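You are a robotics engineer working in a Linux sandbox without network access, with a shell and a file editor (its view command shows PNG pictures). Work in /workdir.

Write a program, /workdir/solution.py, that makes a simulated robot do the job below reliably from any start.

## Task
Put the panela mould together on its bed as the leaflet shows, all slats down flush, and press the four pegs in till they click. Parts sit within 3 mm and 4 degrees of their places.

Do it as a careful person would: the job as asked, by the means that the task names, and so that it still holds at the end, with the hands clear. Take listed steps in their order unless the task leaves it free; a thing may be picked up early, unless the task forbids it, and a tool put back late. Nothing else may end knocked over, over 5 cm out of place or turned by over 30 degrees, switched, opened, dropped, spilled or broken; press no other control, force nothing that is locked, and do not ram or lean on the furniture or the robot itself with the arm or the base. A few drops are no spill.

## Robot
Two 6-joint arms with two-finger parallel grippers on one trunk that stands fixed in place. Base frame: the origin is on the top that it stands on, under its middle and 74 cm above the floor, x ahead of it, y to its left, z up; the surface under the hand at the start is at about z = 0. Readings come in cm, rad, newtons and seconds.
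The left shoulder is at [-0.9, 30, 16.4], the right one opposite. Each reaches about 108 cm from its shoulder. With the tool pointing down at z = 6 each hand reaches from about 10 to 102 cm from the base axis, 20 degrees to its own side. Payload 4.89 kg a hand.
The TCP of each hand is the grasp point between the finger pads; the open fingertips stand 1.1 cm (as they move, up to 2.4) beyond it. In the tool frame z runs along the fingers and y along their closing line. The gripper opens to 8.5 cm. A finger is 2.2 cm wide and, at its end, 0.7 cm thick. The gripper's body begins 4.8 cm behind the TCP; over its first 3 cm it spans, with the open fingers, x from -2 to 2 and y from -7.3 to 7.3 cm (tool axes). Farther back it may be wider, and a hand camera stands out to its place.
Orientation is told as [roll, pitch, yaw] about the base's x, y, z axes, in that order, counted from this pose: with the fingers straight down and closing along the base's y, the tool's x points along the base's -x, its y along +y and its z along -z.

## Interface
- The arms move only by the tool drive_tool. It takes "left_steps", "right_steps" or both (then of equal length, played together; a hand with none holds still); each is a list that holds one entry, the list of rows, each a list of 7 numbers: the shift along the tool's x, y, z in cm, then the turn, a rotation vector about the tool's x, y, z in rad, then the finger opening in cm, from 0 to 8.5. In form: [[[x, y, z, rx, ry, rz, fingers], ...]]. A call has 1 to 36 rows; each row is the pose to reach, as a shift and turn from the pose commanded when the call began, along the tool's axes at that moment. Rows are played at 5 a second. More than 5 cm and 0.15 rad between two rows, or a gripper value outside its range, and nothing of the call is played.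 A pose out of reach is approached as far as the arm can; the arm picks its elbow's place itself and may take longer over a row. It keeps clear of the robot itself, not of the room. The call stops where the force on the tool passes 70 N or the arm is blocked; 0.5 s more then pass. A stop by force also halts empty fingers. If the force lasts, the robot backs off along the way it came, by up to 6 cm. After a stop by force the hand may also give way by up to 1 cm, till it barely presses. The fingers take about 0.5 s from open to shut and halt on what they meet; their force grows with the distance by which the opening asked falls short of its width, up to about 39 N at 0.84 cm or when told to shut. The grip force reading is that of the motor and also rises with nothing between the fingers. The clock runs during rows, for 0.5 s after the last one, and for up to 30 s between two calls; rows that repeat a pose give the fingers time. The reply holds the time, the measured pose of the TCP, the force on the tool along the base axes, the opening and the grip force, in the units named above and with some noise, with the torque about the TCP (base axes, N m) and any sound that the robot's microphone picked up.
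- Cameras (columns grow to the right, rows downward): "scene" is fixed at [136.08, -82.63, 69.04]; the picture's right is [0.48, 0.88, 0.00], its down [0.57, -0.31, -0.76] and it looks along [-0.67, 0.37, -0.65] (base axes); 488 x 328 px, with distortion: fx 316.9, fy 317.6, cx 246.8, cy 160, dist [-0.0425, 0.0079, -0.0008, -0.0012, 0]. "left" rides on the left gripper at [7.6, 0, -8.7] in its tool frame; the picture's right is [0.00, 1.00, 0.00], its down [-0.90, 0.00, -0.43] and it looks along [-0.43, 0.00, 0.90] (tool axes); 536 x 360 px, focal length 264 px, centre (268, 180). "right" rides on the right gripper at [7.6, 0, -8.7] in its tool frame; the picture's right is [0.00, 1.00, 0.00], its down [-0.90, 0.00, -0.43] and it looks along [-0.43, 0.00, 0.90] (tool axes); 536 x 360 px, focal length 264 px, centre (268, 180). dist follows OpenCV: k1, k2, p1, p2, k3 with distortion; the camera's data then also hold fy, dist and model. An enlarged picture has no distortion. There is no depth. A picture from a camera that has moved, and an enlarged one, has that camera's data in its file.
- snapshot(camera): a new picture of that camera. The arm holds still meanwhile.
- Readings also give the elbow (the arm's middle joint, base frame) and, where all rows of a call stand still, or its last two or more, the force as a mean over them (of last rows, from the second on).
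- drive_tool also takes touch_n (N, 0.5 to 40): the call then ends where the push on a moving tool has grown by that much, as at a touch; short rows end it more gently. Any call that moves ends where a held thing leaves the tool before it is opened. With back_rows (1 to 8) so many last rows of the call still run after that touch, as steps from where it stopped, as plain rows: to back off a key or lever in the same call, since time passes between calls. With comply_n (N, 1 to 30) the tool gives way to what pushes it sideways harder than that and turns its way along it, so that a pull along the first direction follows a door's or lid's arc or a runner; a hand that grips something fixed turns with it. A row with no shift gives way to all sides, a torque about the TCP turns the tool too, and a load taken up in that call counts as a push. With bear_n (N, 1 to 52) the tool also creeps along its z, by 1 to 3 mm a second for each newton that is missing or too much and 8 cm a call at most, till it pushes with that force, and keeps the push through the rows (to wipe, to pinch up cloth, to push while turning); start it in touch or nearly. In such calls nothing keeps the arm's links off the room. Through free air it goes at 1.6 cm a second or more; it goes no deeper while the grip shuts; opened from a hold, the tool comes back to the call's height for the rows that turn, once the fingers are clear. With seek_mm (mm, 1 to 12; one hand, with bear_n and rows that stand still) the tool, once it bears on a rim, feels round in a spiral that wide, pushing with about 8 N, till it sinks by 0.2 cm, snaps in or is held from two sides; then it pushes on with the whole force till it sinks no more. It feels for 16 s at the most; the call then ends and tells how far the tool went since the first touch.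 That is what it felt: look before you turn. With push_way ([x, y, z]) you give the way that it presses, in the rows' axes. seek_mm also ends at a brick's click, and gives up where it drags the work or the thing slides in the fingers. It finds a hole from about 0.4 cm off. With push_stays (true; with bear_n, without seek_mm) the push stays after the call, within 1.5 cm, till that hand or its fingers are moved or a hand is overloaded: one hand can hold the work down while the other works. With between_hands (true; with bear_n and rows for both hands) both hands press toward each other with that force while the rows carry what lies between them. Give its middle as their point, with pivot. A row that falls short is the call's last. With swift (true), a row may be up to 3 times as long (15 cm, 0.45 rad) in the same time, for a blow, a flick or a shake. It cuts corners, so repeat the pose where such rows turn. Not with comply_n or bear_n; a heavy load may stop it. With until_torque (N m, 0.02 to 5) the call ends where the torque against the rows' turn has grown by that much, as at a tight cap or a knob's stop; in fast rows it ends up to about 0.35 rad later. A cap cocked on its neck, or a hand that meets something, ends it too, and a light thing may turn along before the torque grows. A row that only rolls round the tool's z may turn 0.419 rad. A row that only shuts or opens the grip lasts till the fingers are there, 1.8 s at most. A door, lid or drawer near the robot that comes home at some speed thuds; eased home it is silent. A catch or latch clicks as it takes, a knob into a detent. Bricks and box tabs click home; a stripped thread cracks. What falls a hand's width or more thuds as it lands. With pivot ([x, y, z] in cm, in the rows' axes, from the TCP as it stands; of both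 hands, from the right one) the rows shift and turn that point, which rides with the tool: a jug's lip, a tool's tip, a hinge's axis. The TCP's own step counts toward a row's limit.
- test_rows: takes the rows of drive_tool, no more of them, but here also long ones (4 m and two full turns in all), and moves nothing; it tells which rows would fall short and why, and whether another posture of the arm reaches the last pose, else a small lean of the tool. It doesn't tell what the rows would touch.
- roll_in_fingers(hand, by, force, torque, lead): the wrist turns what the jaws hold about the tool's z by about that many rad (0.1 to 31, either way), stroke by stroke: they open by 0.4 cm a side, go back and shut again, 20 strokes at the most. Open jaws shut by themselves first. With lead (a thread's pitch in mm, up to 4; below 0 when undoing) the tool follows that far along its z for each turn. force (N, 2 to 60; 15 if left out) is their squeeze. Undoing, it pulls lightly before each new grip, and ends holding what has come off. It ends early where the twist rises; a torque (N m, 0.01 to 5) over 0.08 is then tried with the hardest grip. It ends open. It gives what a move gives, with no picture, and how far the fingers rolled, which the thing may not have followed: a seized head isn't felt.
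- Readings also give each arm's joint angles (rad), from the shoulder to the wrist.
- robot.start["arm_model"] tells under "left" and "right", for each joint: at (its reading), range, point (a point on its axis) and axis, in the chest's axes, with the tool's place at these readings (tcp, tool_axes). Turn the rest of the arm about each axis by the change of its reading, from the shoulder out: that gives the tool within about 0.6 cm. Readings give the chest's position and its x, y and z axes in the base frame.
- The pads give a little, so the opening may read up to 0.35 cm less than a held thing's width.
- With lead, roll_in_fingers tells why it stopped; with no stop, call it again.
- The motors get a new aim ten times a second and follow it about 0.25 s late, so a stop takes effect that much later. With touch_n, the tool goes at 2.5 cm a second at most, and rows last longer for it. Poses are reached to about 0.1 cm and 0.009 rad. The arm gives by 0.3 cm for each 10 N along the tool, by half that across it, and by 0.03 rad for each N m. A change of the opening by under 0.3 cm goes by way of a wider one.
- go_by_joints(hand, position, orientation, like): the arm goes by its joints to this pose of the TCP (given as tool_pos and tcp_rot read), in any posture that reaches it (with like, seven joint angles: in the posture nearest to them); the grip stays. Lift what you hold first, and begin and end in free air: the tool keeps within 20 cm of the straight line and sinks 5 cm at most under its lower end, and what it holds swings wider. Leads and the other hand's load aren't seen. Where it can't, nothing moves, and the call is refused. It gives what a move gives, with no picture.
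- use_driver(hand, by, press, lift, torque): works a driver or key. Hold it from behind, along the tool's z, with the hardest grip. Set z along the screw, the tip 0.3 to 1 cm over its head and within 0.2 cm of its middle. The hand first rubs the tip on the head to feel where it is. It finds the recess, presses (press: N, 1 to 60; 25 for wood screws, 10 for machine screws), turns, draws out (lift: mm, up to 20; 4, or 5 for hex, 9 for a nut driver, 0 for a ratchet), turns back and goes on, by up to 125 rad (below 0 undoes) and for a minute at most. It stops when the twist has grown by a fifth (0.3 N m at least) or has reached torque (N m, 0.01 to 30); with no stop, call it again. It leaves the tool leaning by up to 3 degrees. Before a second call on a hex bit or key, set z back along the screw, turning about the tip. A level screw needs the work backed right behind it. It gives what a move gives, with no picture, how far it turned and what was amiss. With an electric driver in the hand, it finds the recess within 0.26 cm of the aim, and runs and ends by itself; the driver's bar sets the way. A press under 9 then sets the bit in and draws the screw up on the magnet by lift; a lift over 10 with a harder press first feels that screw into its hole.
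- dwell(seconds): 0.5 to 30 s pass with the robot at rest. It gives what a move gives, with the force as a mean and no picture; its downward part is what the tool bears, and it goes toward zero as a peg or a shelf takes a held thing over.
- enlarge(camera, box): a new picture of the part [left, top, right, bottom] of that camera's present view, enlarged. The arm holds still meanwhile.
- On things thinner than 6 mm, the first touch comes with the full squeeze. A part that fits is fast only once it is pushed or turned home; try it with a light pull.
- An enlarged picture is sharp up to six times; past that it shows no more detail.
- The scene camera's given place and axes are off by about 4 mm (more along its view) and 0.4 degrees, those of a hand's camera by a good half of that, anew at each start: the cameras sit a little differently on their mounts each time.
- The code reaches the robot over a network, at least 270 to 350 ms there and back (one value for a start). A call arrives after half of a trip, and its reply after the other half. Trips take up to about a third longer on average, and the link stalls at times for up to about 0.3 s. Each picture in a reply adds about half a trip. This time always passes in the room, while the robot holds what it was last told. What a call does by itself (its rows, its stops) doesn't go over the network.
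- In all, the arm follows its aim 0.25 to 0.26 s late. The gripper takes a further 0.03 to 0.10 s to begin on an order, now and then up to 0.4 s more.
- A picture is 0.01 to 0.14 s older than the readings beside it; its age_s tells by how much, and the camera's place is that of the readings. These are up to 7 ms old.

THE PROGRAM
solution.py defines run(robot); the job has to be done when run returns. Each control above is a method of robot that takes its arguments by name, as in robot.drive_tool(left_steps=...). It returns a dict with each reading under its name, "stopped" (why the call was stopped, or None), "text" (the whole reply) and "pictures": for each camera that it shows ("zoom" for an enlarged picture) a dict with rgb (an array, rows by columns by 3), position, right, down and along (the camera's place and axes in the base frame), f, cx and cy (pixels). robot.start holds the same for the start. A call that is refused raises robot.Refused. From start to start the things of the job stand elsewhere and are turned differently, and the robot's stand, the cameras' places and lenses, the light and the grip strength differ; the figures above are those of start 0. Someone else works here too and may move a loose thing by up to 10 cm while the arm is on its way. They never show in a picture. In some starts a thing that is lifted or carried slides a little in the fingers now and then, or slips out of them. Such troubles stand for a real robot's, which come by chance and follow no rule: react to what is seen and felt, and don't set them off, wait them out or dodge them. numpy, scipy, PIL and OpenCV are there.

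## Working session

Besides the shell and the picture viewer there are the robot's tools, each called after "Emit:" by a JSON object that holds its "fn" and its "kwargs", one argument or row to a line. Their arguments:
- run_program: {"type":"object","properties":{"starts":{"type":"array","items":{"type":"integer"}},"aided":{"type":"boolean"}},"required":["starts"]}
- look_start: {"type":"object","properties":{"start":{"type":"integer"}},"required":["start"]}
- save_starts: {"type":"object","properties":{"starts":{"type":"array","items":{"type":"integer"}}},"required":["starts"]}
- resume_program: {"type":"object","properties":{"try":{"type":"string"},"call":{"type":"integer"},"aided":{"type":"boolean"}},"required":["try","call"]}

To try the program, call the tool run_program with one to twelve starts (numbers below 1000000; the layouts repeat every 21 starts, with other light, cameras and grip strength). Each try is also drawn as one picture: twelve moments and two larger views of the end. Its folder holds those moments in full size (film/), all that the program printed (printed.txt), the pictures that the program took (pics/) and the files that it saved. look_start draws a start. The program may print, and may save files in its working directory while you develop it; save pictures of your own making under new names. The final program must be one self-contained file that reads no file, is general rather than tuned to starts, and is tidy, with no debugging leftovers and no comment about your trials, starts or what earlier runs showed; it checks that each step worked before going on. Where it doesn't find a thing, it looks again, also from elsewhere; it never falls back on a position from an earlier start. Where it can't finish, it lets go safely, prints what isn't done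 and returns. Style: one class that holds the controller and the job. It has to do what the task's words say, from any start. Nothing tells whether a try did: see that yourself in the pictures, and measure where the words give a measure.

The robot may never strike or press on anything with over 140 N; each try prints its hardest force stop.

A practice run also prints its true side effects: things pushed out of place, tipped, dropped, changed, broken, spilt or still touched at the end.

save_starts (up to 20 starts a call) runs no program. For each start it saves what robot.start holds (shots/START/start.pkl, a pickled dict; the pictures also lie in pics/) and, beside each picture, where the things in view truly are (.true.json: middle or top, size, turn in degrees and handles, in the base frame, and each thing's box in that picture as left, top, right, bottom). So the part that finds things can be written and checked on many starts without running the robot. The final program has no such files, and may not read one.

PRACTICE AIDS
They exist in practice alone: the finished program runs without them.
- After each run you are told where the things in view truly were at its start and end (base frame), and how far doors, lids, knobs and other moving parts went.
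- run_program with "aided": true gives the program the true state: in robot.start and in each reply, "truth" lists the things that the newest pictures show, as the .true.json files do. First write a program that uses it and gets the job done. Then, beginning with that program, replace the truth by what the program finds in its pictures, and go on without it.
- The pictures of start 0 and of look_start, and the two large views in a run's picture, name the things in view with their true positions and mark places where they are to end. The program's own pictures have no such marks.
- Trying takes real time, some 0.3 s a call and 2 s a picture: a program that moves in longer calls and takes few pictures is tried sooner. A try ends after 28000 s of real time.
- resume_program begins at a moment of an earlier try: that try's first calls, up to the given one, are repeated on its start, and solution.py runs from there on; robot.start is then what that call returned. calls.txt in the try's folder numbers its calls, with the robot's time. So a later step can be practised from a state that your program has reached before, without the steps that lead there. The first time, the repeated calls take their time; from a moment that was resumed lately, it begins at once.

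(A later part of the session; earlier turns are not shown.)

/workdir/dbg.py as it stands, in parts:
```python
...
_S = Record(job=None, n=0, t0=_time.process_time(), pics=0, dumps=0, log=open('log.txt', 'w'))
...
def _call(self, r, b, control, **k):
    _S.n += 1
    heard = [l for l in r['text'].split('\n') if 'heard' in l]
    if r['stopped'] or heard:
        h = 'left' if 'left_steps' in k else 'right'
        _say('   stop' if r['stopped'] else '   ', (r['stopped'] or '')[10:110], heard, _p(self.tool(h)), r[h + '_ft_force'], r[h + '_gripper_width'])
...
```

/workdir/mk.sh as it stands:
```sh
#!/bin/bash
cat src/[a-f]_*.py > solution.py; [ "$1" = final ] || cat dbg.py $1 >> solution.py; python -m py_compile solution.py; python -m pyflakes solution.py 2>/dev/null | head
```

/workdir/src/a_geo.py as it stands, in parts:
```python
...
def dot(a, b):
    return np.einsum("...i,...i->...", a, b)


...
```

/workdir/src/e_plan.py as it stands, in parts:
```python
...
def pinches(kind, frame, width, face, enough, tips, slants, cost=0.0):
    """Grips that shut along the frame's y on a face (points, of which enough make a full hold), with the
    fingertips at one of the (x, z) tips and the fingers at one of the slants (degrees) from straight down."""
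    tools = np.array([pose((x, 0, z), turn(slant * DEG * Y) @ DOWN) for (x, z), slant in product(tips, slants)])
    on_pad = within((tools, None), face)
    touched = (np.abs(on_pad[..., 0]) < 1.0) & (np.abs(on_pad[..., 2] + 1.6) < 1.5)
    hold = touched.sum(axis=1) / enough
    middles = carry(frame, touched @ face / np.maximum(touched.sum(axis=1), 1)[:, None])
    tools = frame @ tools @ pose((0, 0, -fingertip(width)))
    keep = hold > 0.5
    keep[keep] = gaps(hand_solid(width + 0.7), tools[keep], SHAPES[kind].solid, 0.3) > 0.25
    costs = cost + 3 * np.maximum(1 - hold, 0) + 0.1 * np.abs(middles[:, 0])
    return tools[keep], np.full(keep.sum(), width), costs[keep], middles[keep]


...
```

View /workdir/v/plan0.png

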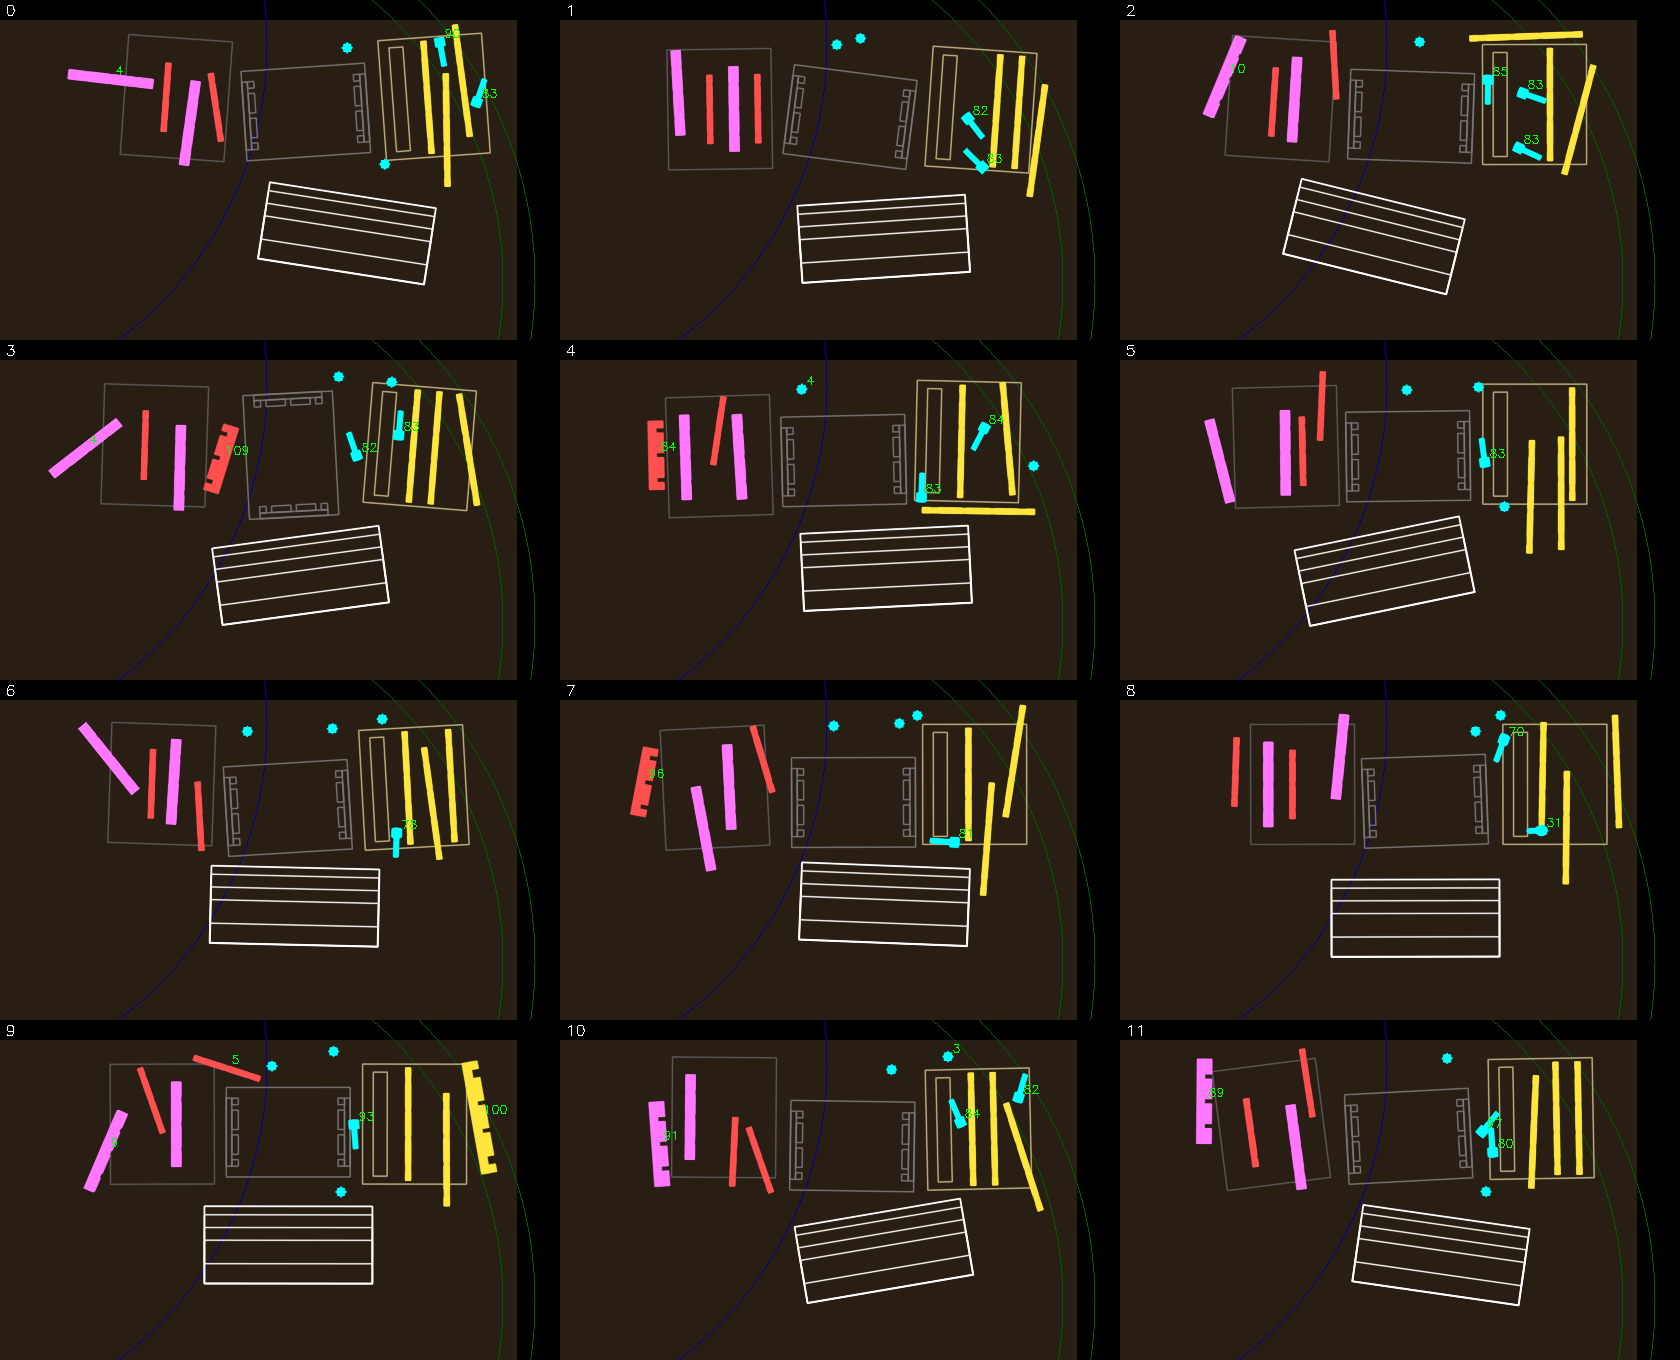

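View /workdir/v/plan1.png

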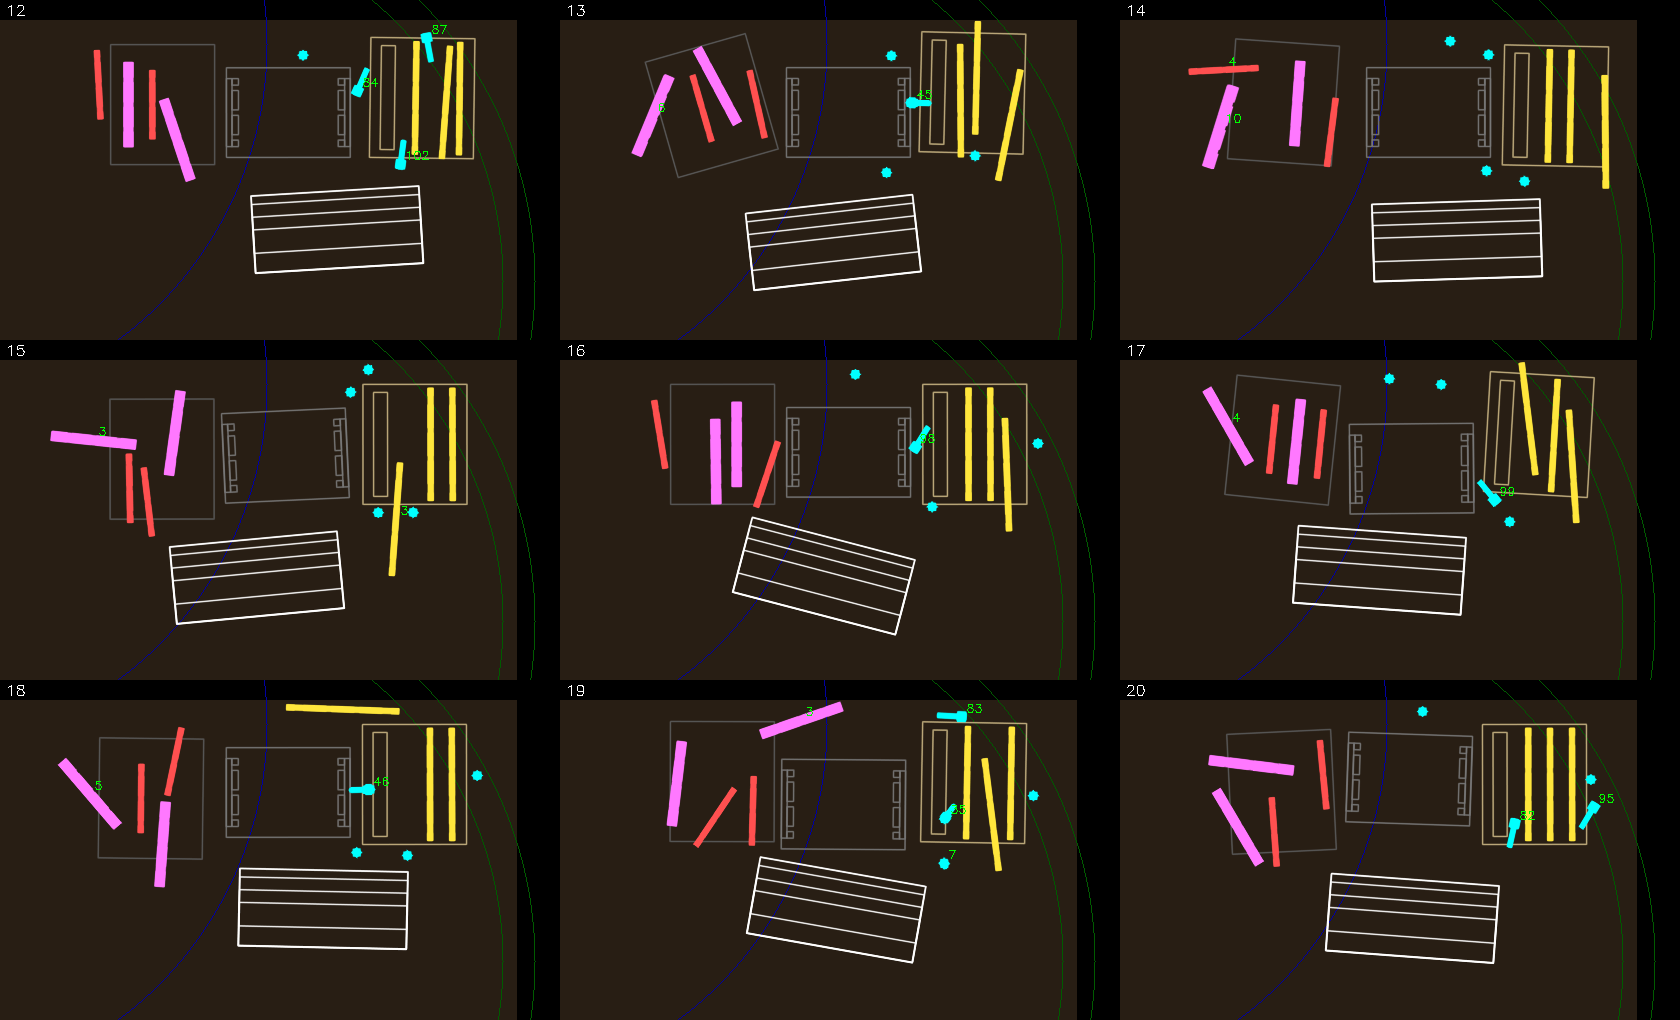

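```bash
cd /workdir && ls runs/012_start1 && cut -c1-220 runs/012_start1/log.txt | head -70; head -c 1500 runs/012_start1/calls.txt
```

```text
calls.txt
dump.pkl
film
film.png
log.txt
pics
printed.txt
solution.py
[19|34|3]   !! go there is no clear way for the right hand
[19|34|3]   !! go there is no clear way for the right hand
[21|38|3]   !! go there is no clear way for the right hand
[21|38|3]   !! go there is no clear way for the right hand
[31|68|22]  take_in #1 12  end (36.26 -5.31 2.80|h-131.7 t0.1)0.76 end (43.29 -18.02 2.82|h-134.1 t0.3)0.73 cros(47.59 -22.20 2.80|h45.8 t0.3)0.75 cros(39.00 -13.84 2.81|h-134.3 t0.5)0.71 [0, 2, 2, 0]
[31|68|47]  take_in #2 12  long(89.42 -64.83 2.80|h40.9 t0.9)0.66 long(93.01 -68.97 2.78|h-139.1 t0.3)0.66 long(91.36 -77.29 1.80|h-142.9 t0.7)0.62 peg(76.90 -72.33 2.07|h-132.5 t83.6)0.75 peg(83.00 -61.13 2.10|h42.4 t83
[38|103|50] survey leaf(52.53 -59.72 -0.00|h139.2 t0.0)0.50 bed(62.42 -39.99 -0.00|h-52.4 t0.0)0.67 rack(86.85 -61.86 0.00|h41.0 t0.0)0.67 boar(40.77 -15.56 -0.00|h-134.2 t0.0)0.68 ('left', array([ 0.05, -0.1 , -0.17, -0
[38|103|50] FILL long slat (57.51 -43.77 4.90|h-52.4 t0.0)
[46|128|56]  take_in #3 4  long(89.41 -64.81 2.79|h40.9 t0.2)0.63 long(93.02 -68.96 2.79|h-139.2 t0.1)0.66 long(91.42 -77.39 1.70|h-142.8 t0.3)0.60 peg(76.86 -72.32 2.04|h-117.2 t83.7)0.63 peg(82.99 -61.11 2.06|h15.4 t83
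[48|134|56]  grasp right (89.41 -64.80 4.59|h-139.1 t179.8) w1.2 o3.2 cost0.1 gap1.00 tilt0 grip (0.00 0.00 1.80|h180.0 t180.0)
[51|140|56]  grasped right w 1.19 err [0.02 0.04 0.05] [-0.2, -0.2, 0.6]
[56|146|59]   in hand #4 ['l', 'r', 's'] score 0.74 slid [0.06 0.04 0.01] [-0.83 -0.09  0.01]
[59|156|59]  let_go right (57.42 -43.81 4.87|h127.6 t0.1)
[64|159|61]  look_into #5 True ['l', 'r', 's'] score 0.73 misfit 0.10 [-0.06 -0.04 -0.04] [-0.19 -0.05  0.07]
[64|159|61] FILL long slat (62.42 -39.99 4.90|h-52.4 t0.0)
[73|183|65]  take_in #6 4  long(92.99 -68.95 2.77|h-139.1 t0.1)0.64 long(91.33 -77.28 1.78|h-142.9 t0.3)0.62 peg(76.85 -72.32 2.04|h-79.3 t83.3)0.60 peg(82.98 -61.14 2.01|h8.8 t83.5)0.61 [2, 2, 2, 4]
[75|187|65]  grasp right (92.92 -69.01 4.49|h-139.1 t165.1) w1.2 o3.2 cost0.4 gap1.00 tilt0 grip (-0.10 0.00 1.72|h180.0 t165.0)
[78|194|65]  grasped right w 1.19 err [ 0.   -0.02  0.02] [0.6, 0.1, 0.2]
[84|202|68]   in hand #7 ['l', 'r', 's'] score 0.74 slid [ 0.04 -0.01 -0.01] [-0.8  -0.05 -0.  ]
[87|212|68]  let_go right (62.45 -40.05 4.87|h127.6 t0.2)
[92|215|70]  look_into #8 True ['l', 'r', 's'] score 0.73 misfit 0.06 [ 0.03  0.01 -0.04] [-0.28 -0.   -0.01]
[92|215|70] FILL long slat (67.34 -36.21 4.90|h-52.4 t0.0)
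[101|238|73]  take_in #9 4  long(91.34 -77.27 1.78|h-142.9 t0.2)0.63 peg(76.91 -72.45 2.01|h-58.0 t83.4)0.55 peg(83.02 -61.17 2.00|h6.2 t84.3)0.57 [1, 2, 2, 4]
[104|247|73]  grasp right (91.23 -77.13 4.07|h37.1 t172.8) w1.2 o3.2 cost1.0 gap0.83 tilt7 grip (0.00 0.00 2.30|h180.0 t180.0)
[107|254|73]  grasped right w 1.22 err [0.04 0.05 0.1 ] [0.4, -1.0, 0.4]
[113|262|76]   in hand #10 ['l', 'r', 's'] score 0.78 slid [-0.06 -0.01 -0.06] [ 0.46 -0.07  0.26]
[116|272|76]    stop  row 3 (right hand): the force on the tool changed by as much as was asked; the commanded pose now l [] (67.30 -36.17 7.21|h127.6 t179.6) [-0.2, 1.0, 0.8] 1.22
[116|272|76]  let_go right (67.38 -36.26 4.87|h-52.4 t0.1)
[121|275|77]  look_into #11 True ['l', 'r', 's'] score 0.79 misfit 0.07 [ 0.03  0.05 -0.03] [-0.2  -0.02 -0.02]
[121|275|77] FILL cross slat (64.56 -42.77 4.90|h37.6 t0.0)
[129|297|82]  take_in #12 4  cros(47.59 -22.21 2.79|h45.8 t0.1)0.84 end (43.27 -18.02 2.77|h-134.1 t0.1)0.84 [0, 2, 2, 4]
[132|310|83]  grasp right (45.61 -24.25 4.59|h45.8 t179.9) w1.2 o3.2 cost0.4 gap1.00 tilt0 grip (2.84 0.00 1.80|h180.0 t180.0)
[135|316|83]  grasped right w 1.19 err [-0.06  0.05 -0.01] [0.1, -0.9, 0.2]
[140|321|86]   in hand #13 ['l', 'r', 's'] score 0.81 slid [-0.03 -0.04  0.02] [ 0.05 -0.19  0.09]
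[143|330|86]  let_go right (64.61 -42.80 4.88|h-142.3 t0.3)
[148|334|87]  look_into #14 True ['l', 'r', 's'] score 0.83 misfit 0.09 [ 0.03 -0.07 -0.04] [-0.19  0.03 -0.02]
[148|334|87] FILL cross slat (60.29 -37.22 4.90|h37.6 t0.0)
[156|356|91]  take_in #15 4  cros(38.97 -13.84 2.81|h-134.2 t0.1)0.80 end (36.24 -5.30 2.80|h-131.7 t0.1)0.81 end (43.29 -18.03 2.81|h-134.2 t0.2)0.84 [0, 1, 2, 4]
[158|361|92]  grasp right (40.96 -11.80 4.61|h-134.2 t179.9) w1.2 o3.2 cost0.4 gap1.00 tilt0 grip (2.84 0.00 1.80|h180.0 t180.0)
[161|367|92]  grasped right w 1.18 err [-0.02 -0.04  0.05] [0.3, 0.0, 0.6]
[166|373|94]   in hand #16 ['l', 'r', 's'] score 0.77 slid [-0.    0.01  0.02] [ 0.29 -0.11 -0.21]
[169|382|95]  let_go right (60.38 -37.19 4.87|h37.5 t0.0)
[174|385|96]  look_into #17 True ['l', 'r', 's'] score 0.78 misfit 0.10 [ 0.07 -0.06 -0.03] [-0.2  -0.02  0.02]
[174|385|96] FILL end beam (69.13 -48.71 4.90|h37.6 t0.0)
[183|412|101]  take_in #18 4  end (36.26 -5.30 2.82|h-131.7 t0.0)0.84 end (43.31 -18.03 2.83|h-134.1 t0.4)0.81 [0, 0, 2, 4]
[185|419|102]  grasp right (34.38 -7.41 5.50|h-131.7 t180.0) w2.2 o4.2 cost1.5 gap1.00 tilt0 grip (-2.82 0.00 2.68|h180.0 t180.0)
[188|425|102]  grasped right w 2.2 err [ 0.01  0.03 -0.04] [-0.1, 0.6, -1.1]
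[193|432|105]   in hand #19 ['l', 'r', 's'] score 0.83 slid [0.05 0.02 0.03] [-0.17  0.07  0.04]
[196|441|105]    stop  row 4 (right hand): the force on the tool changed by as much as was asked; the commanded pose now l [] (67.05 -50.42 9.10|h-142.5 t179.7) [-1.8, 1.5, 0.5] 2.2
[196|441|105]  let_go right (69.23 -48.75 6.42|h37.3 t0.1)
[201|444|107]  look_into #20 True ['l', 'r', 's'] score 0.82 misfit 0.06 [-0.03 -0.04 -0.03] [-0.04  0.01 -0.01]
[201|444|107] FILL end beam (55.72 -31.28 4.90|h37.6 t0.0)
[210|471|111]  take_in #21 4  end (43.29 -18.01 2.81|h-134.2 t0.1)0.84 [0, 0, 1, 4]
[212|478|111]  grasp right (41.32 -20.03 5.49|h-134.2 t179.9) w2.2 o4.2 cost1.5 gap1.00 tilt0 grip (-2.82 0.00 2.68|h180.0 t180.0)
[215|484|111]  grasped right w 2.2 err [-0.03 -0.06  0.07] [0.2, 0.7, 0.3]
[220|489|114]   in hand #22 ['l', 'r', 's'] score 0.82 slid [0.03 0.02 0.03] [ 0.03  0.14 -0.2 ]
[223|498|114]  let_go right (55.73 -31.29 4.93|h37.5 t0.1)
[228|501|116]  look_into #23 True ['l', 'r', 's'] score 0.86 misfit 0.07 [ 0.   -0.04 -0.04] [-0.03  0.03 -0.07]
[228|501|116] FILL peg (61.92 -54.26 7.70|h-52.4 t0.0)
[237|527|121]  take_in #24 4  peg(72.87 -24.86 5.97|h42.7 t0.1)0.77 peg(78.11 -27.99 5.97|h5.7 t0.2)0.77 [0, 0, 0, 4]
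[240|536|121]  grasp right (77.96 -28.88 7.16|h-99.3 t179.8) w2.0 o4.0 cost0.1 gap1.00 tilt0 grip (-0.90 0.00 1.19|h180.0 t180.0)
[243|542|121]  grasped right w 1.95 err [-0.03 -0.07 -0.01] [-0.7, 0.2, 0.0]
[248|549|123]   in hand #25 ['l', 'r', 's'] score 0.62 slid [ 0.04  0.02 -0.  ] [-0.23 -0.23 -0.2 ]
[251|557|123]  let_go right (61.84 -54.27 10.08|h7.5 t0.1)
[256|560|124]  look_into #26 True ['l', 'r', 's'] score 0.68 misfit 2.40 [-0.1  -0.02  2.4 ] [-0.73 -0.61  6.44]
[261|570|124]    stop  row 5 (right hand): the force on the tool changed by as much as was asked; the commanded pose now l [] (61.89 -54.25 13.43|h-179.8 t179.7) [-0.4, 0.3, 0.2] 0.01
[262|573|124]      ['heard: snap'] (61.93 -54.32 11.08|h-179.8 t179.9) [-5.7, 1.1, 20.3] 0.01
[263|575|124]  press [ 61.92 -54.26  11.1 ] (np.float64(8.71128063066332), True)
[263|575|124] FILL peg (76.34 -43.17 7.70|h-52.4 t0.0)
[272|598|129]  take_in #27 4  peg(72.89 -24.85 5.99|h36.0 t0.1)0.78 [0, 0, 0, 3]
1 1.3 s drive_tool
2 2.7 s drive_tool
3 6.2 s drive_tool
4 6.6 s snapshot
5 8.1 s drive_tool
6 14.2 s drive_tool
7 14.6 s enlarge
8 17.6 s drive_tool
9 18.0 s enlarge
10 21.0 s drive_tool
11 21.3 s enlarge
12 24.4 s drive_tool
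13 24.7 s enlarge
14 27.7 s drive_tool
15 28.1 s enlarge
16 31.0 s drive_tool
17 31.4 s enlarge
18 34.4 s drive_tool
19 34.8 s enlarge
20 37.8 s drive_tool
21 38.1 s enlarge
22 41.1 s drive_tool
23 41.4 s enlarge
24 48.5 s drive_tool
25 53.1 s drive_tool
26 53.5 s enlarge
27 58.4 s drive_tool
28 58.8 s enlarge
29 63.4 s drive_tool
30 67.5 s drive_tool
31 67.8 s enlarge
32 102.9 s drive_tool
33 103.2 s enlarge
34 103.8 s enlarge
35 104.4 s enlarge
36 106.0 s enlarge
37 106.5 s enlarge
38 107.1 s enlarge
39 112.6 s drive_tool
40 117.6 s drive_tool
41 118.0 s enlarge
42 123.0 s drive_tool
43 123.4 s enlarge
44 128.2 s drive_tool
45 128.5 s enlarge
46 129.1 s enlarge
47 134.5 s drive_tool
48 134.9 s enlarge
49 137.0 s drive_tool
50 139.1 s drive_tool
51 140.5 s drive_tool
52 142.2 s drive_tool
53 146.5 s drive_tool
54 146.9 s enlarge
55 147.5 s enlarge
56 148.1 s enlarge
57 153.2 s drive_tool
58 154.5 s drive_tool
59 156.3 s drive_tool
60 157.8 s drive_tool
61 159.4 s drive_tool
62 159.8 s enlarge
63 160.4 s enlarge
64 160.9 s enlarge
65 166.1 s drive_tool
66 170.5 s drive_tool
67 170.9 s enlarge
68 174.6 s drive_tool
69 177.8 s drive_tool
70 178.2 s enlarge
71 182.6 s drive_tool
72 182.9 s enlarge
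73 183.4 s enlarge
74 187.2 s drive_tool
75 187.6 s enlarge
```

```bash
cd /workdir && python - <<'E'
import re
p='src/e_plan.py'; s=open(p).read()
s=s.replace("""    hold = touched.sum(axis=1) / enough
""","""    hold = touched.sum(axis=1) / enough
    off_centre = np.abs(dot(touched, on_pad[..., 0])) / np.maximum(touched.sum(axis=1), 1)
""")
s=s.replace("costs = cost + 3 * np.maximum(1 - hold, 0) + 0.1 * np.abs(middles[:, 0])","costs = cost + 3 * np.maximum(1 - hold, 0) + 0.1 * np.abs(middles[:, 0]) + off_centre ** 2")
open(p,'w').write(s)
p='dbg.py'; s=open(p).read()
s=s.replace("""    _S.n += 1
""","""    _S.n += 1
    if r['time_s'] > 2000: raise KeyError('too long')
""")
open(p,'w').write(s)
E
./mk.sh
```

```text
(no output)
```

Emit:
{"fn": "run_program", "kwargs": {
  "starts": [0,2,3,4],
  "aided": true
}}

```text
start 0: the program ran to its end; ended at 7 s after 4 calls; force stops 0; side effects: none; picture: runs/013_start0/film.png
truly, at the start (base frame, cm): panela mould bed middle [66.0, -41.9, 2.2], turned 139.0 degrees; long slat middle [99.3, -64.1, 2.8], turned 53.0 degrees; long slat middle [87.8, -70.0, 2.8], turned -134.0 degrees; long slat middle [90.2, -60.8, 2.8], turned -131.0 degrees; cross slat middle [51.0, -25.2, 2.8], turned -126.0 degrees; end beam middle [43.6, -23.4, 2.8], turned -143.0 degrees; cross slat middle [44.0, -14.6, 2.8], turned -139.0 degrees; end beam middle [37.4, -1.6, 2.5], turned -51.0 degrees; locking peg middle [100.8, -55.3, 1.8], turned -29.0 degrees; locking peg middle [70.8, -65.2, 3.5], turned -129.0 degrees; locking peg middle [100.3, -69.3, 1.8], turned -65.0 degrees; locking peg middle [84.7, -37.9, 3.5], turned 48.0 degrees; mould leaflet middle [52.0, -70.4, 13.3], turned 126.0 degrees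; cross slat board middle [45.6, -16.5, 0.5], turned 131.0 degrees
truly, at the end (base frame, cm): panela mould bed middle [66.0, -41.9, 2.2], turned 139.0 degrees; long slat middle [99.3, -64.1, 2.8], turned 53.0 degrees; long slat middle [87.8, -70.0, 2.8], turned -134.0 degrees; long slat middle [90.2, -60.8, 2.8], turned -131.0 degrees; cross slat middle [51.0, -25.2, 2.8], turned -126.0 degrees; end beam middle [43.6, -23.4, 2.8], turned -143.0 degrees; cross slat middle [44.0, -14.6, 2.8], turned -139.0 degrees; end beam middle [37.4, -1.6, 2.5], turned -51.0 degrees; locking peg middle [100.8, -55.3, 1.8], turned -29.0 degrees; locking peg middle [70.8, -65.2, 3.5], turned -129.0 degrees; locking peg middle [100.3, -69.3, 1.8], turned -65.0 degrees; locking peg middle [84.7, -37.9, 3.5], turned 48.0 degrees; mould leaflet middle [52.0, -70.4, 13.3], turned 126.0 degrees; red t-shirt middle [22.7, 11.9, 3.5]
        ~~~~~~~~~^^^^^^^^^^^^^^^^^^^^^^^^^^^^
  File "solution.py", line 1741, in g
    if after: after(self, r, b, *a, **k)
              ~~~~~^^^^^^^^^^^^^^^^^^^^^
  File "solution.py", line 1751, in _call
    if r['time_s'] > 2000: raise KeyError('too long')
       ~^^^^^^^^^^
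KeyError: 'time_s'

start 2: the program ran to its end; ended at 7 s after 4 calls; force stops 0; side effects: none; picture: runs/013_start2/film.png
truly, at the start (base frame, cm): panela mould bed middle [62.8, -40.1, 2.2], turned 133.0 degrees; long slat middle [91.9, -70.3, 2.8], turned 30.0 degrees; long slat middle [89.5, -62.6, 2.8], turned -135.0 degrees; long slat middle [97.4, -46.3, 1.8], turned 137.0 degrees; cross slat middle [58.4, -17.4, 2.8], turned 48.0 degrees; end beam middle [45.2, -16.5, 2.8], turned -139.0 degrees; cross slat middle [41.1, -13.2, 2.8], turned -139.0 degrees; end beam middle [36.9, -0.1, 2.6], turned 22.0 degrees; locking peg middle [87.8, -58.0, 1.8], turned -152.0 degrees; locking peg middle [81.1, -49.0, 1.8], turned 133.0 degrees; locking peg middle [77.4, -28.5, 3.5], turned 94.0 degrees; locking peg middle [77.1, -67.0, 1.8], turned -158.0 degrees; cross slat board middle [42.9, -13.9, 0.5], turned 131.0 degrees; mould leaflet middle [35.0, -54.8, 13.3], turned 121.0 degrees; red t-shirt middle [19.1, 15.5, 3.5]
truly, at the end (base frame, cm): panela mould bed middle [62.8, -40.1, 2.2], turned 133.0 degrees; long slat middle [91.9, -70.3, 2.8], turned 30.0 degrees; long slat middle [89.5, -62.6, 2.8], turned -135.0 degrees; long slat middle [97.4, -46.3, 1.8], turned 137.0 degrees; cross slat middle [58.4, -17.4, 2.8], turned 48.0 degrees; end beam middle [45.2, -16.5, 2.8], turned -139.0 degrees; cross slat middle [41.1, -13.2, 2.8], turned -139.0 degrees; end beam middle [36.9, -0.1, 2.6], turned 22.0 degrees; locking peg middle [87.8, -58.0, 1.8], turned -152.0 degrees; locking peg middle [81.1, -49.0, 1.8], turned 133.0 degrees; locking peg middle [77.4, -28.5, 3.5], turned 94.0 degrees; locking peg middle [77.1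, -67.0, 1.8], turned -158.0 degrees; mould leaflet middle [35.0, -54.8, 13.3], turned 121.0 degrees; red t-shirt middle [19.1, 15.5, 3.5]
        ~~~~~~~~~^^^^^^^^^^^^^^^^^^^^^^^^^^^^
  File "solution.py", line 1741, in g
    if after: after(self, r, b, *a, **k)
              ~~~~~^^^^^^^^^^^^^^^^^^^^^
  File "solution.py", line 1751, in _call
    if r['time_s'] > 2000: raise KeyError('too long')
       ~^^^^^^^^^^
KeyError: 'time_s'

start 3: the program ran to its end; ended at 7 s after 4 calls; force stops 0; side effects: none; picture: runs/013_start3/film.png
truly, at the start (base frame, cm): panela mould bed middle [62.9, -39.8, 2.2], turned -132.0 degrees; long slat middle [95.2, -70.2, 2.8], turned 54.0 degrees; long slat middle [89.7, -64.0, 2.8], turned -140.0 degrees; long slat middle [86.1, -59.9, 2.8], turned -140.0 degrees; cross slat middle [49.9, -28.1, 1.1], turned 28.0 degrees; end beam middle [41.0, -22.4, 2.8], turned 44.0 degrees; cross slat middle [38.9, -12.2, 2.8], turned -137.0 degrees; end beam middle [27.8, -2.3, 2.5], turned 173.0 degrees; locking peg middle [85.2, -34.4, 3.5], turned -165.0 degrees; locking peg middle [75.5, -49.3, 0.8], turned -179.0 degrees; locking peg middle [87.4, -53.8, 1.8], turned -51.0 degrees; locking peg middle [93.8, -44.7, 3.5], turned 42.0 degrees; mould leaflet middle [43.4, -62.8, 13.3], turned 143.0 degrees; cross slat board middle [40.6, -14.0, 0.5], turned 133.0 degrees; red t-shirt middle [19.1, 15.5, 3.5]
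truly, at the end (base frame, cm): panela mould bed middle [62.9, -39.8, 2.2], turned -132.0 degrees; long slat middle [95.2, -70.2, 2.8], turned 54.0 degrees; long slat middle [89.7, -64.0, 2.8], turned -140.0 degrees; long slat middle [86.1, -59.9, 2.8], turned -140.0 degrees; cross slat middle [49.9, -28.1, 1.1], turned 28.0 degrees; end beam middle [41.0, -22.4, 2.8], turned 44.0 degrees; cross slat middle [38.9, -12.2, 2.8], turned -137.0 degrees; end beam middle [27.8, -2.3, 2.5], turned 173.0 degrees; locking peg middle [85.2, -34.4, 3.5], turned -165.0 degrees; locking peg middle [75.5, -49.3, 0.8], turned -179.0 degrees; locking peg middle [87.4, -53.8, 1.8], turned -51.0 degrees; locking peg middle [93.8, -44.7, 3.5], turned 42.0 degrees; mould leaflet middle [43.4, -62.8, 13.3], turned 143.0 degrees; red t-shirt middle [19.1, 15.5, 3.5]
        ~~~~~~~~~^^^^^^^^^^^^^^^^^^^^^^^^^^^^
  File "solution.py", line 1741, in g
    if after: after(self, r, b, *a, **k)
              ~~~~~^^^^^^^^^^^^^^^^^^^^^
  File "solution.py", line 1751, in _call
    if r['time_s'] > 2000: raise KeyError('too long')
       ~^^^^^^^^^^
KeyError: 'time_s'

start 4: the program ran to its end; ended at 8 s after 4 calls; force stops 0; side effects: none; picture: runs/013_start4/film.png
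truly, at the start (base frame, cm): panela mould bed middle [60.7, -39.5, 2.2], turned 136.0 degrees; long slat middle [75.6, -72.3, 1.8], turned 134.0 degrees; long slat middle [93.5, -64.6, 2.8], turned -130.0 degrees; long slat middle [84.9, -56.9, 2.8], turned -136.0 degrees; cross slat middle [28.5, -5.5, 0.6], turned 46.0 degrees; end beam middle [42.9, -20.4, 2.8], turned 49.0 degrees; cross slat middle [43.8, -12.1, 2.8], turned 36.0 degrees; end beam middle [33.2, -10.9, 2.8], turned -133.0 degrees; locking peg middle [65.8, -19.4, 3.5], turned -64.0 degrees; locking peg middle [93.2, -73.8, 3.5], turned 128.0 degrees; locking peg middle [89.0, -59.4, 1.8], turned 106.0 degrees; locking peg middle [69.7, -58.1, 1.8], turned 125.0 degrees; mould leaflet middle [49.3, -65.8, 13.3], turned 138.0 degrees; cross slat board middle [39.4, -16.8, 0.5], turned 137.0 degrees; red t-shirt middle [19.1, 15.5, 3.5]
truly, at the end (base frame, cm): panela mould bed middle [60.7, -39.5, 2.2], turned 136.0 degrees; long slat middle [75.6, -72.3, 1.8], turned 134.0 degrees; long slat middle [93.5, -64.6, 2.8], turned -130.0 degrees; long slat middle [84.9, -56.9, 2.8], turned -136.0 degrees; cross slat middle [28.5, -5.5, 0.6], turned 46.0 degrees; end beam middle [42.9, -20.4, 2.8], turned 49.0 degrees; cross slat middle [43.8, -12.1, 2.8], turned 36.0 degrees; end beam middle [33.2, -10.9, 2.8], turned -133.0 degrees; locking peg middle [65.8, -19.4, 3.5], turned -64.0 degrees; locking peg middle [93.2, -73.8, 3.5], turned 128.0 degrees; locking peg middle [89.0, -59.4, 1.8], turned 106.0 degrees; locking peg middle [69.7, -58.1, 1.8], turned 125.0 degrees; mould leaflet middle [49.3, -65.8, 13.3], turned 138.0 degrees; red t-shirt middle [19.1, 15.5, 3.5]
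        ~~~~~~~~~^^^^^^^^^^^^^^^^^^^^^^^^^^^^
  File "solution.py", line 1741, in g
    if after: after(self, r, b, *a, **k)
              ~~~~~^^^^^^^^^^^^^^^^^^^^^
  File "solution.py", line 1751, in _call
    if r['time_s'] > 2000: raise KeyError('too long')
       ~^^^^^^^^^^
KeyError: 'time_s'
```

```bash
cd /workdir && sed -i "s/if r\['time_s'\] > 2000/if self.readings['time_s'] > 2000/" dbg.py && ./mk.sh; rm -rf runs/013_*
```

```text
(no output)
```

Emit:
{"fn": "run_program", "kwargs": {
  "starts": [0,2,3,4],
  "aided": true
}}

```text
start 0: the program ran to its end; ended at 807 s after 393 calls; force stops 0; side effects: none; picture: runs/014_start0/film.png
truly, at the start (base frame, cm): panela mould bed middle [66.0, -41.9, 2.2], turned 139.0 degrees; long slat middle [99.3, -64.1, 2.8], turned 53.0 degrees; long slat middle [87.8, -70.0, 2.8], turned -134.0 degrees; long slat middle [90.2, -60.8, 2.8], turned -131.0 degrees; cross slat middle [51.0, -25.2, 2.8], turned -126.0 degrees; end beam middle [43.6, -23.4, 2.8], turned -143.0 degrees; cross slat middle [44.0, -14.6, 2.8], turned -139.0 degrees; end beam middle [37.4, -1.6, 2.5], turned -51.0 degrees; locking peg middle [100.8, -55.3, 1.8], turned -29.0 degrees; locking peg middle [70.8, -65.2, 3.5], turned -129.0 degrees; locking peg middle [100.3, -69.3, 1.8], turned -65.0 degrees; locking peg middle [84.7, -37.9, 3.5], turned 48.0 degrees; mould leaflet middle [52.0, -70.4, 13.3], turned 126.0 degrees; cross slat board middle [45.6, -16.5, 0.5], turned 131.0 degrees
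truly, at the end (base frame, cm): panela mould bed middle [66.0, -41.9, 2.2], turned 139.0 degrees; long slat middle [70.1, -37.2, 4.9], turned 139.0 degrees; long slat middle [66.1, -41.9, 4.9], turned -41.0 degrees; long slat middle [62.0, -46.5, 4.9], turned -41.0 degrees; cross slat middle [68.7, -44.2, 4.9], turned -131.0 degrees; end beam middle [74.3, -49.1, 4.9], turned -131.0 degrees; cross slat middle [63.4, -39.6, 4.9], turned -131.0 degrees; end beam middle [57.8, -34.7, 4.9], turned -131.0 degrees; locking peg middle [63.8, -27.8, 5.2], turned 30.0 degrees; locking peg middle [51.8, -41.5, 5.2], turned -144.0 degrees; locking peg middle [80.3, -42.3, 5.2], turned 17.0 degrees; locking peg middle [68.3, -56.0, 5.2], turned 108.0 degrees; cross slat board middle [45.6, -16.5, 0.5], turned 131.0 degrees
truly, parts that move: snack box back wall turns from 90 (shut) to 0 (open) degrees: -0 at the start, -0 to -0 on the way, -0 at the end

start 2: the program ran to its end; ended at 458 s after 211 calls; force stops 0; side effects: none; picture: runs/014_start2/film.png
truly, at the start (base frame, cm): panela mould bed middle [62.8, -40.1, 2.2], turned 133.0 degrees; long slat middle [91.9, -70.3, 2.8], turned 30.0 degrees; long slat middle [89.5, -62.6, 2.8], turned -135.0 degrees; long slat middle [97.4, -46.3, 1.8], turned 137.0 degrees; cross slat middle [58.4, -17.4, 2.8], turned 48.0 degrees; end beam middle [45.2, -16.5, 2.8], turned -139.0 degrees; cross slat middle [41.1, -13.2, 2.8], turned -139.0 degrees; end beam middle [36.9, -0.1, 2.6], turned 22.0 degrees; locking peg middle [87.8, -58.0, 1.8], turned -152.0 degrees; locking peg middle [81.1, -49.0, 1.8], turned 133.0 degrees; locking peg middle [77.4, -28.5, 3.5], turned 94.0 degrees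; locking peg middle [77.1, -67.0, 1.8], turned -158.0 degrees; cross slat board middle [42.9, -13.9, 0.5], turned 131.0 degrees; mould leaflet middle [35.0, -54.8, 13.3], turned 121.0 degrees; red t-shirt middle [19.1, 15.5, 3.5]
truly, at the end (base frame, cm): panela mould bed middle [62.8, -40.1, 2.2], turned 133.0 degrees; long slat middle [91.9, -70.3, 2.8], turned 30.0 degrees; long slat middle [62.8, -40.2, 4.9], turned -47.0 degrees; long slat middle [58.4, -44.3, 4.9], turned 133.0 degrees; cross slat middle [58.4, -17.4, 2.8], turned 48.0 degrees; end beam middle [45.2, -16.5, 2.8], turned -139.0 degrees; cross slat middle [41.1, -13.2, 2.8], turned -139.0 degrees; end beam middle [36.9, -0.1, 2.6], turned 22.0 degrees; locking peg middle [87.8, -58.0, 1.8], turned -152.0 degrees; locking peg middle [81.1, -49.0, 1.8], turned 133.0 degrees; locking peg middle [77.4, -28.5, 3.5], turned 94.0 degrees; locking peg middle [77.1, -67.0, 1.8], turned -158.0 degrees; long slat board middle [86.6, -59.7, 2.3], turned 135.0 degrees; cross slat board middle [42.9, -13.9, 0.5], turned 131.0 degrees
Trying again: there is no clear way for the right hand.
Trying again: the fingers can't get at a long slat.
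Trying again: the fingers can't get at a long slat.
Trying again: the fingers can't get at a long slat.
Trying again: the fingers can't get at a long slat.
Trying again: the fingers can't get at a long slat.
Trying again: the fingers can't get at a long slat.
Trying again: the fingers can't get at a long slat.
Trying again: the fingers can't get at a long slat.
Trying again: the fingers can't get at a long slat.
Trying again: the fingers can't get at a long slat.
Trying again: the fingers can't get at a long slat.
Trying again: the fingers can't get at a long slat.
Trying again: the fingers can't get at a long slat.
Trying again: the fingers can't get at a long slat.
in run
    self.complete(slot)
    ~~~~~~~~~~~~~^^^^^^
  File "solution.py", line 1737, in g
    try: r = f(self, *a, **k)
             ~^^^^^^^^^^^^^^^
  File "solution.py", line 1704, in complete
    raise Trouble(f"a {slot.kind} could not be put in")
RuntimeError: a long slat could not be put in

start 3: the program ran to its end; ended at 1126 s after 509 calls; force stops 0; side effects: none; picture: runs/014_start3/film.png
truly, at the start (base frame, cm): panela mould bed middle [62.9, -39.8, 2.2], turned -132.0 degrees; long slat middle [95.2, -70.2, 2.8], turned 54.0 degrees; long slat middle [89.7, -64.0, 2.8], turned -140.0 degrees; long slat middle [86.1, -59.9, 2.8], turned -140.0 degrees; cross slat middle [49.9, -28.1, 1.1], turned 28.0 degrees; end beam middle [41.0, -22.4, 2.8], turned 44.0 degrees; cross slat middle [38.9, -12.2, 2.8], turned -137.0 degrees; end beam middle [27.8, -2.3, 2.5], turned 173.0 degrees; locking peg middle [85.2, -34.4, 3.5], turned -165.0 degrees; locking peg middle [75.5, -49.3, 0.8], turned -179.0 degrees; locking peg middle [87.4, -53.8, 1.8], turned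 -51.0 degrees; locking peg middle [93.8, -44.7, 3.5], turned 42.0 degrees; mould leaflet middle [43.4, -62.8, 13.3], turned 143.0 degrees; cross slat board middle [40.6, -14.0, 0.5], turned 133.0 degrees; red t-shirt middle [19.1, 15.5, 3.5]
truly, at the end (base frame, cm): panela mould bed middle [62.9, -39.8, 2.2], turned -132.0 degrees; long slat middle [58.3, -35.7, 4.9], turned 48.0 degrees; long slat middle [67.5, -43.9, 4.9], turned -132.0 degrees; long slat middle [62.9, -39.8, 4.9], turned -132.0 degrees; cross slat middle [65.3, -37.2, 4.9], turned 138.0 degrees; end beam middle [55.6, -48.0, 4.9], turned -42.0 degrees; cross slat middle [60.6, -42.4, 4.9], turned 138.0 degrees; end beam middle [70.2, -31.6, 4.9], turned 138.0 degrees; locking peg middle [62.3, -54.1, 5.2], turned 164.0 degrees; locking peg middle [77.0, -37.7, 5.2], turned -119.0 degrees; locking peg middle [87.4, -53.8, 1.8], turned -51.0 degrees; locking peg middle [48.8, -41.9, 5.2], turned 50.0 degrees; long slat board middle [87.1, -61.0, 2.3], turned 130.0 degrees; mould leaflet middle [43.4, -62.8, 13.3], turned 143.0 degrees
truly, parts that move: snack box left front ear turns from 90 (shut) to 0 (open) degrees: -0 at the start, -0 to -0 on the way, -0 at the end
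Trying again: a end beam slipped out of the right hand.
Trying again: the fingers can't get at a peg.
Trying again: the fingers can't get at a peg.
Trying again: the fingers can't get at a peg.
Trying again: the fingers can't get at a peg.
Trying again: the fingers can't get at a peg.
Trying again: the fingers can't get at a peg.
Trying again: the fingers can't get at a peg.
Trying again: the fingers can't get at a peg.
Trying again: the fingers can't get at a peg.
Trying again: the fingers can't get at a peg.
Trying again: the fingers can't get at a peg.
Trying again: the fingers can't get at a peg.
Trying again: the fingers can't get at a peg.
Trying again: the fingers can't get at a peg.
1709, in run
    self.complete(slot)
    ~~~~~~~~~~~~~^^^^^^
  File "solution.py", line 1737, in g
    try: r = f(self, *a, **k)
             ~^^^^^^^^^^^^^^^
  File "solution.py", line 1704, in complete
    raise Trouble(f"a {slot.kind} could not be put in")
RuntimeError: a peg could not be put in

start 4: the program ran to its end; ended at 941 s after 351 calls; force stops 0; side effects: none; picture: runs/014_start4/film.png
truly, at the start (base frame, cm): panela mould bed middle [60.7, -39.5, 2.2], turned 136.0 degrees; long slat middle [75.6, -72.3, 1.8], turned 134.0 degrees; long slat middle [93.5, -64.6, 2.8], turned -130.0 degrees; long slat middle [84.9, -56.9, 2.8], turned -136.0 degrees; cross slat middle [28.5, -5.5, 0.6], turned 46.0 degrees; end beam middle [42.9, -20.4, 2.8], turned 49.0 degrees; cross slat middle [43.8, -12.1, 2.8], turned 36.0 degrees; end beam middle [33.2, -10.9, 2.8], turned -133.0 degrees; locking peg middle [65.8, -19.4, 3.5], turned -64.0 degrees; locking peg middle [93.2, -73.8, 3.5], turned 128.0 degrees; locking peg middle [89.0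, -59.4, 1.8], turned 106.0 degrees; locking peg middle [69.7, -58.1, 1.8], turned 125.0 degrees; mould leaflet middle [49.3, -65.8, 13.3], turned 138.0 degrees; cross slat board middle [39.4, -16.8, 0.5], turned 137.0 degrees; red t-shirt middle [19.1, 15.5, 3.5]
truly, at the end (base frame, cm): panela mould bed middle [60.7, -39.5, 2.2], turned 136.0 degrees; long slat middle [65.0, -35.1, 4.9], turned 136.0 degrees; long slat middle [60.7, -39.5, 4.9], turned -44.0 degrees; long slat middle [56.4, -44.0, 4.9], turned -44.0 degrees; cross slat middle [29.5, -6.3, 0.6], turned 47.0 degrees; end beam middle [43.2, -20.8, 2.8], turned 48.0 degrees; cross slat middle [63.3, -42.0, 4.9], turned 46.0 degrees; end beam middle [33.6, -11.3, 2.8], turned -133.0 degrees; locking peg middle [65.8, -19.4, 3.5], turned -64.0 degrees; locking peg middle [93.2, -73.8, 3.5], turned 128.0 degrees; locking peg middle [89.0, -59.4, 1.8], turned 106.0 degrees; locking peg middle [69.7, -58.1, 1.8], turned 125.0 degrees; cross slat board middle [39.7, -17.0, 0.5], turned 137.0 degrees; red t-shirt middle [19.1, 15.5, 3.5]
Trying again: a long slat slipped out of the right hand.
Trying again: the right hand did not get hold of a cross slat.
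Trying again: a cross slat is not where it was.
Trying again: the fingers can't get at a cross slat.
Trying again: the fingers can't get at a cross slat.
Trying again: the fingers can't get at a cross slat.
Trying again: the fingers can't get at a cross slat.
Trying again: the fingers can't get at a cross slat.
Trying again: the fingers can't get at a cross slat.
Trying again: the fingers can't get at a cross slat.
Trying again: the fingers can't get at a cross slat.
Trying again: the fingers can't get at a cross slat.
Trying again: the fingers can't get at a cross slat.
Trying again: the fingers can't get at a cross slat.
Trying again: the fingers can't get at a cross slat.
n run
    self.complete(slot)
    ~~~~~~~~~~~~~^^^^^^
  File "solution.py", line 1737, in g
    try: r = f(self, *a, **k)
             ~^^^^^^^^^^^^^^^
  File "solution.py", line 1704, in complete
    raise Trouble(f"a {slot.kind} could not be put in")
RuntimeError: a cross slat could not be put in
```

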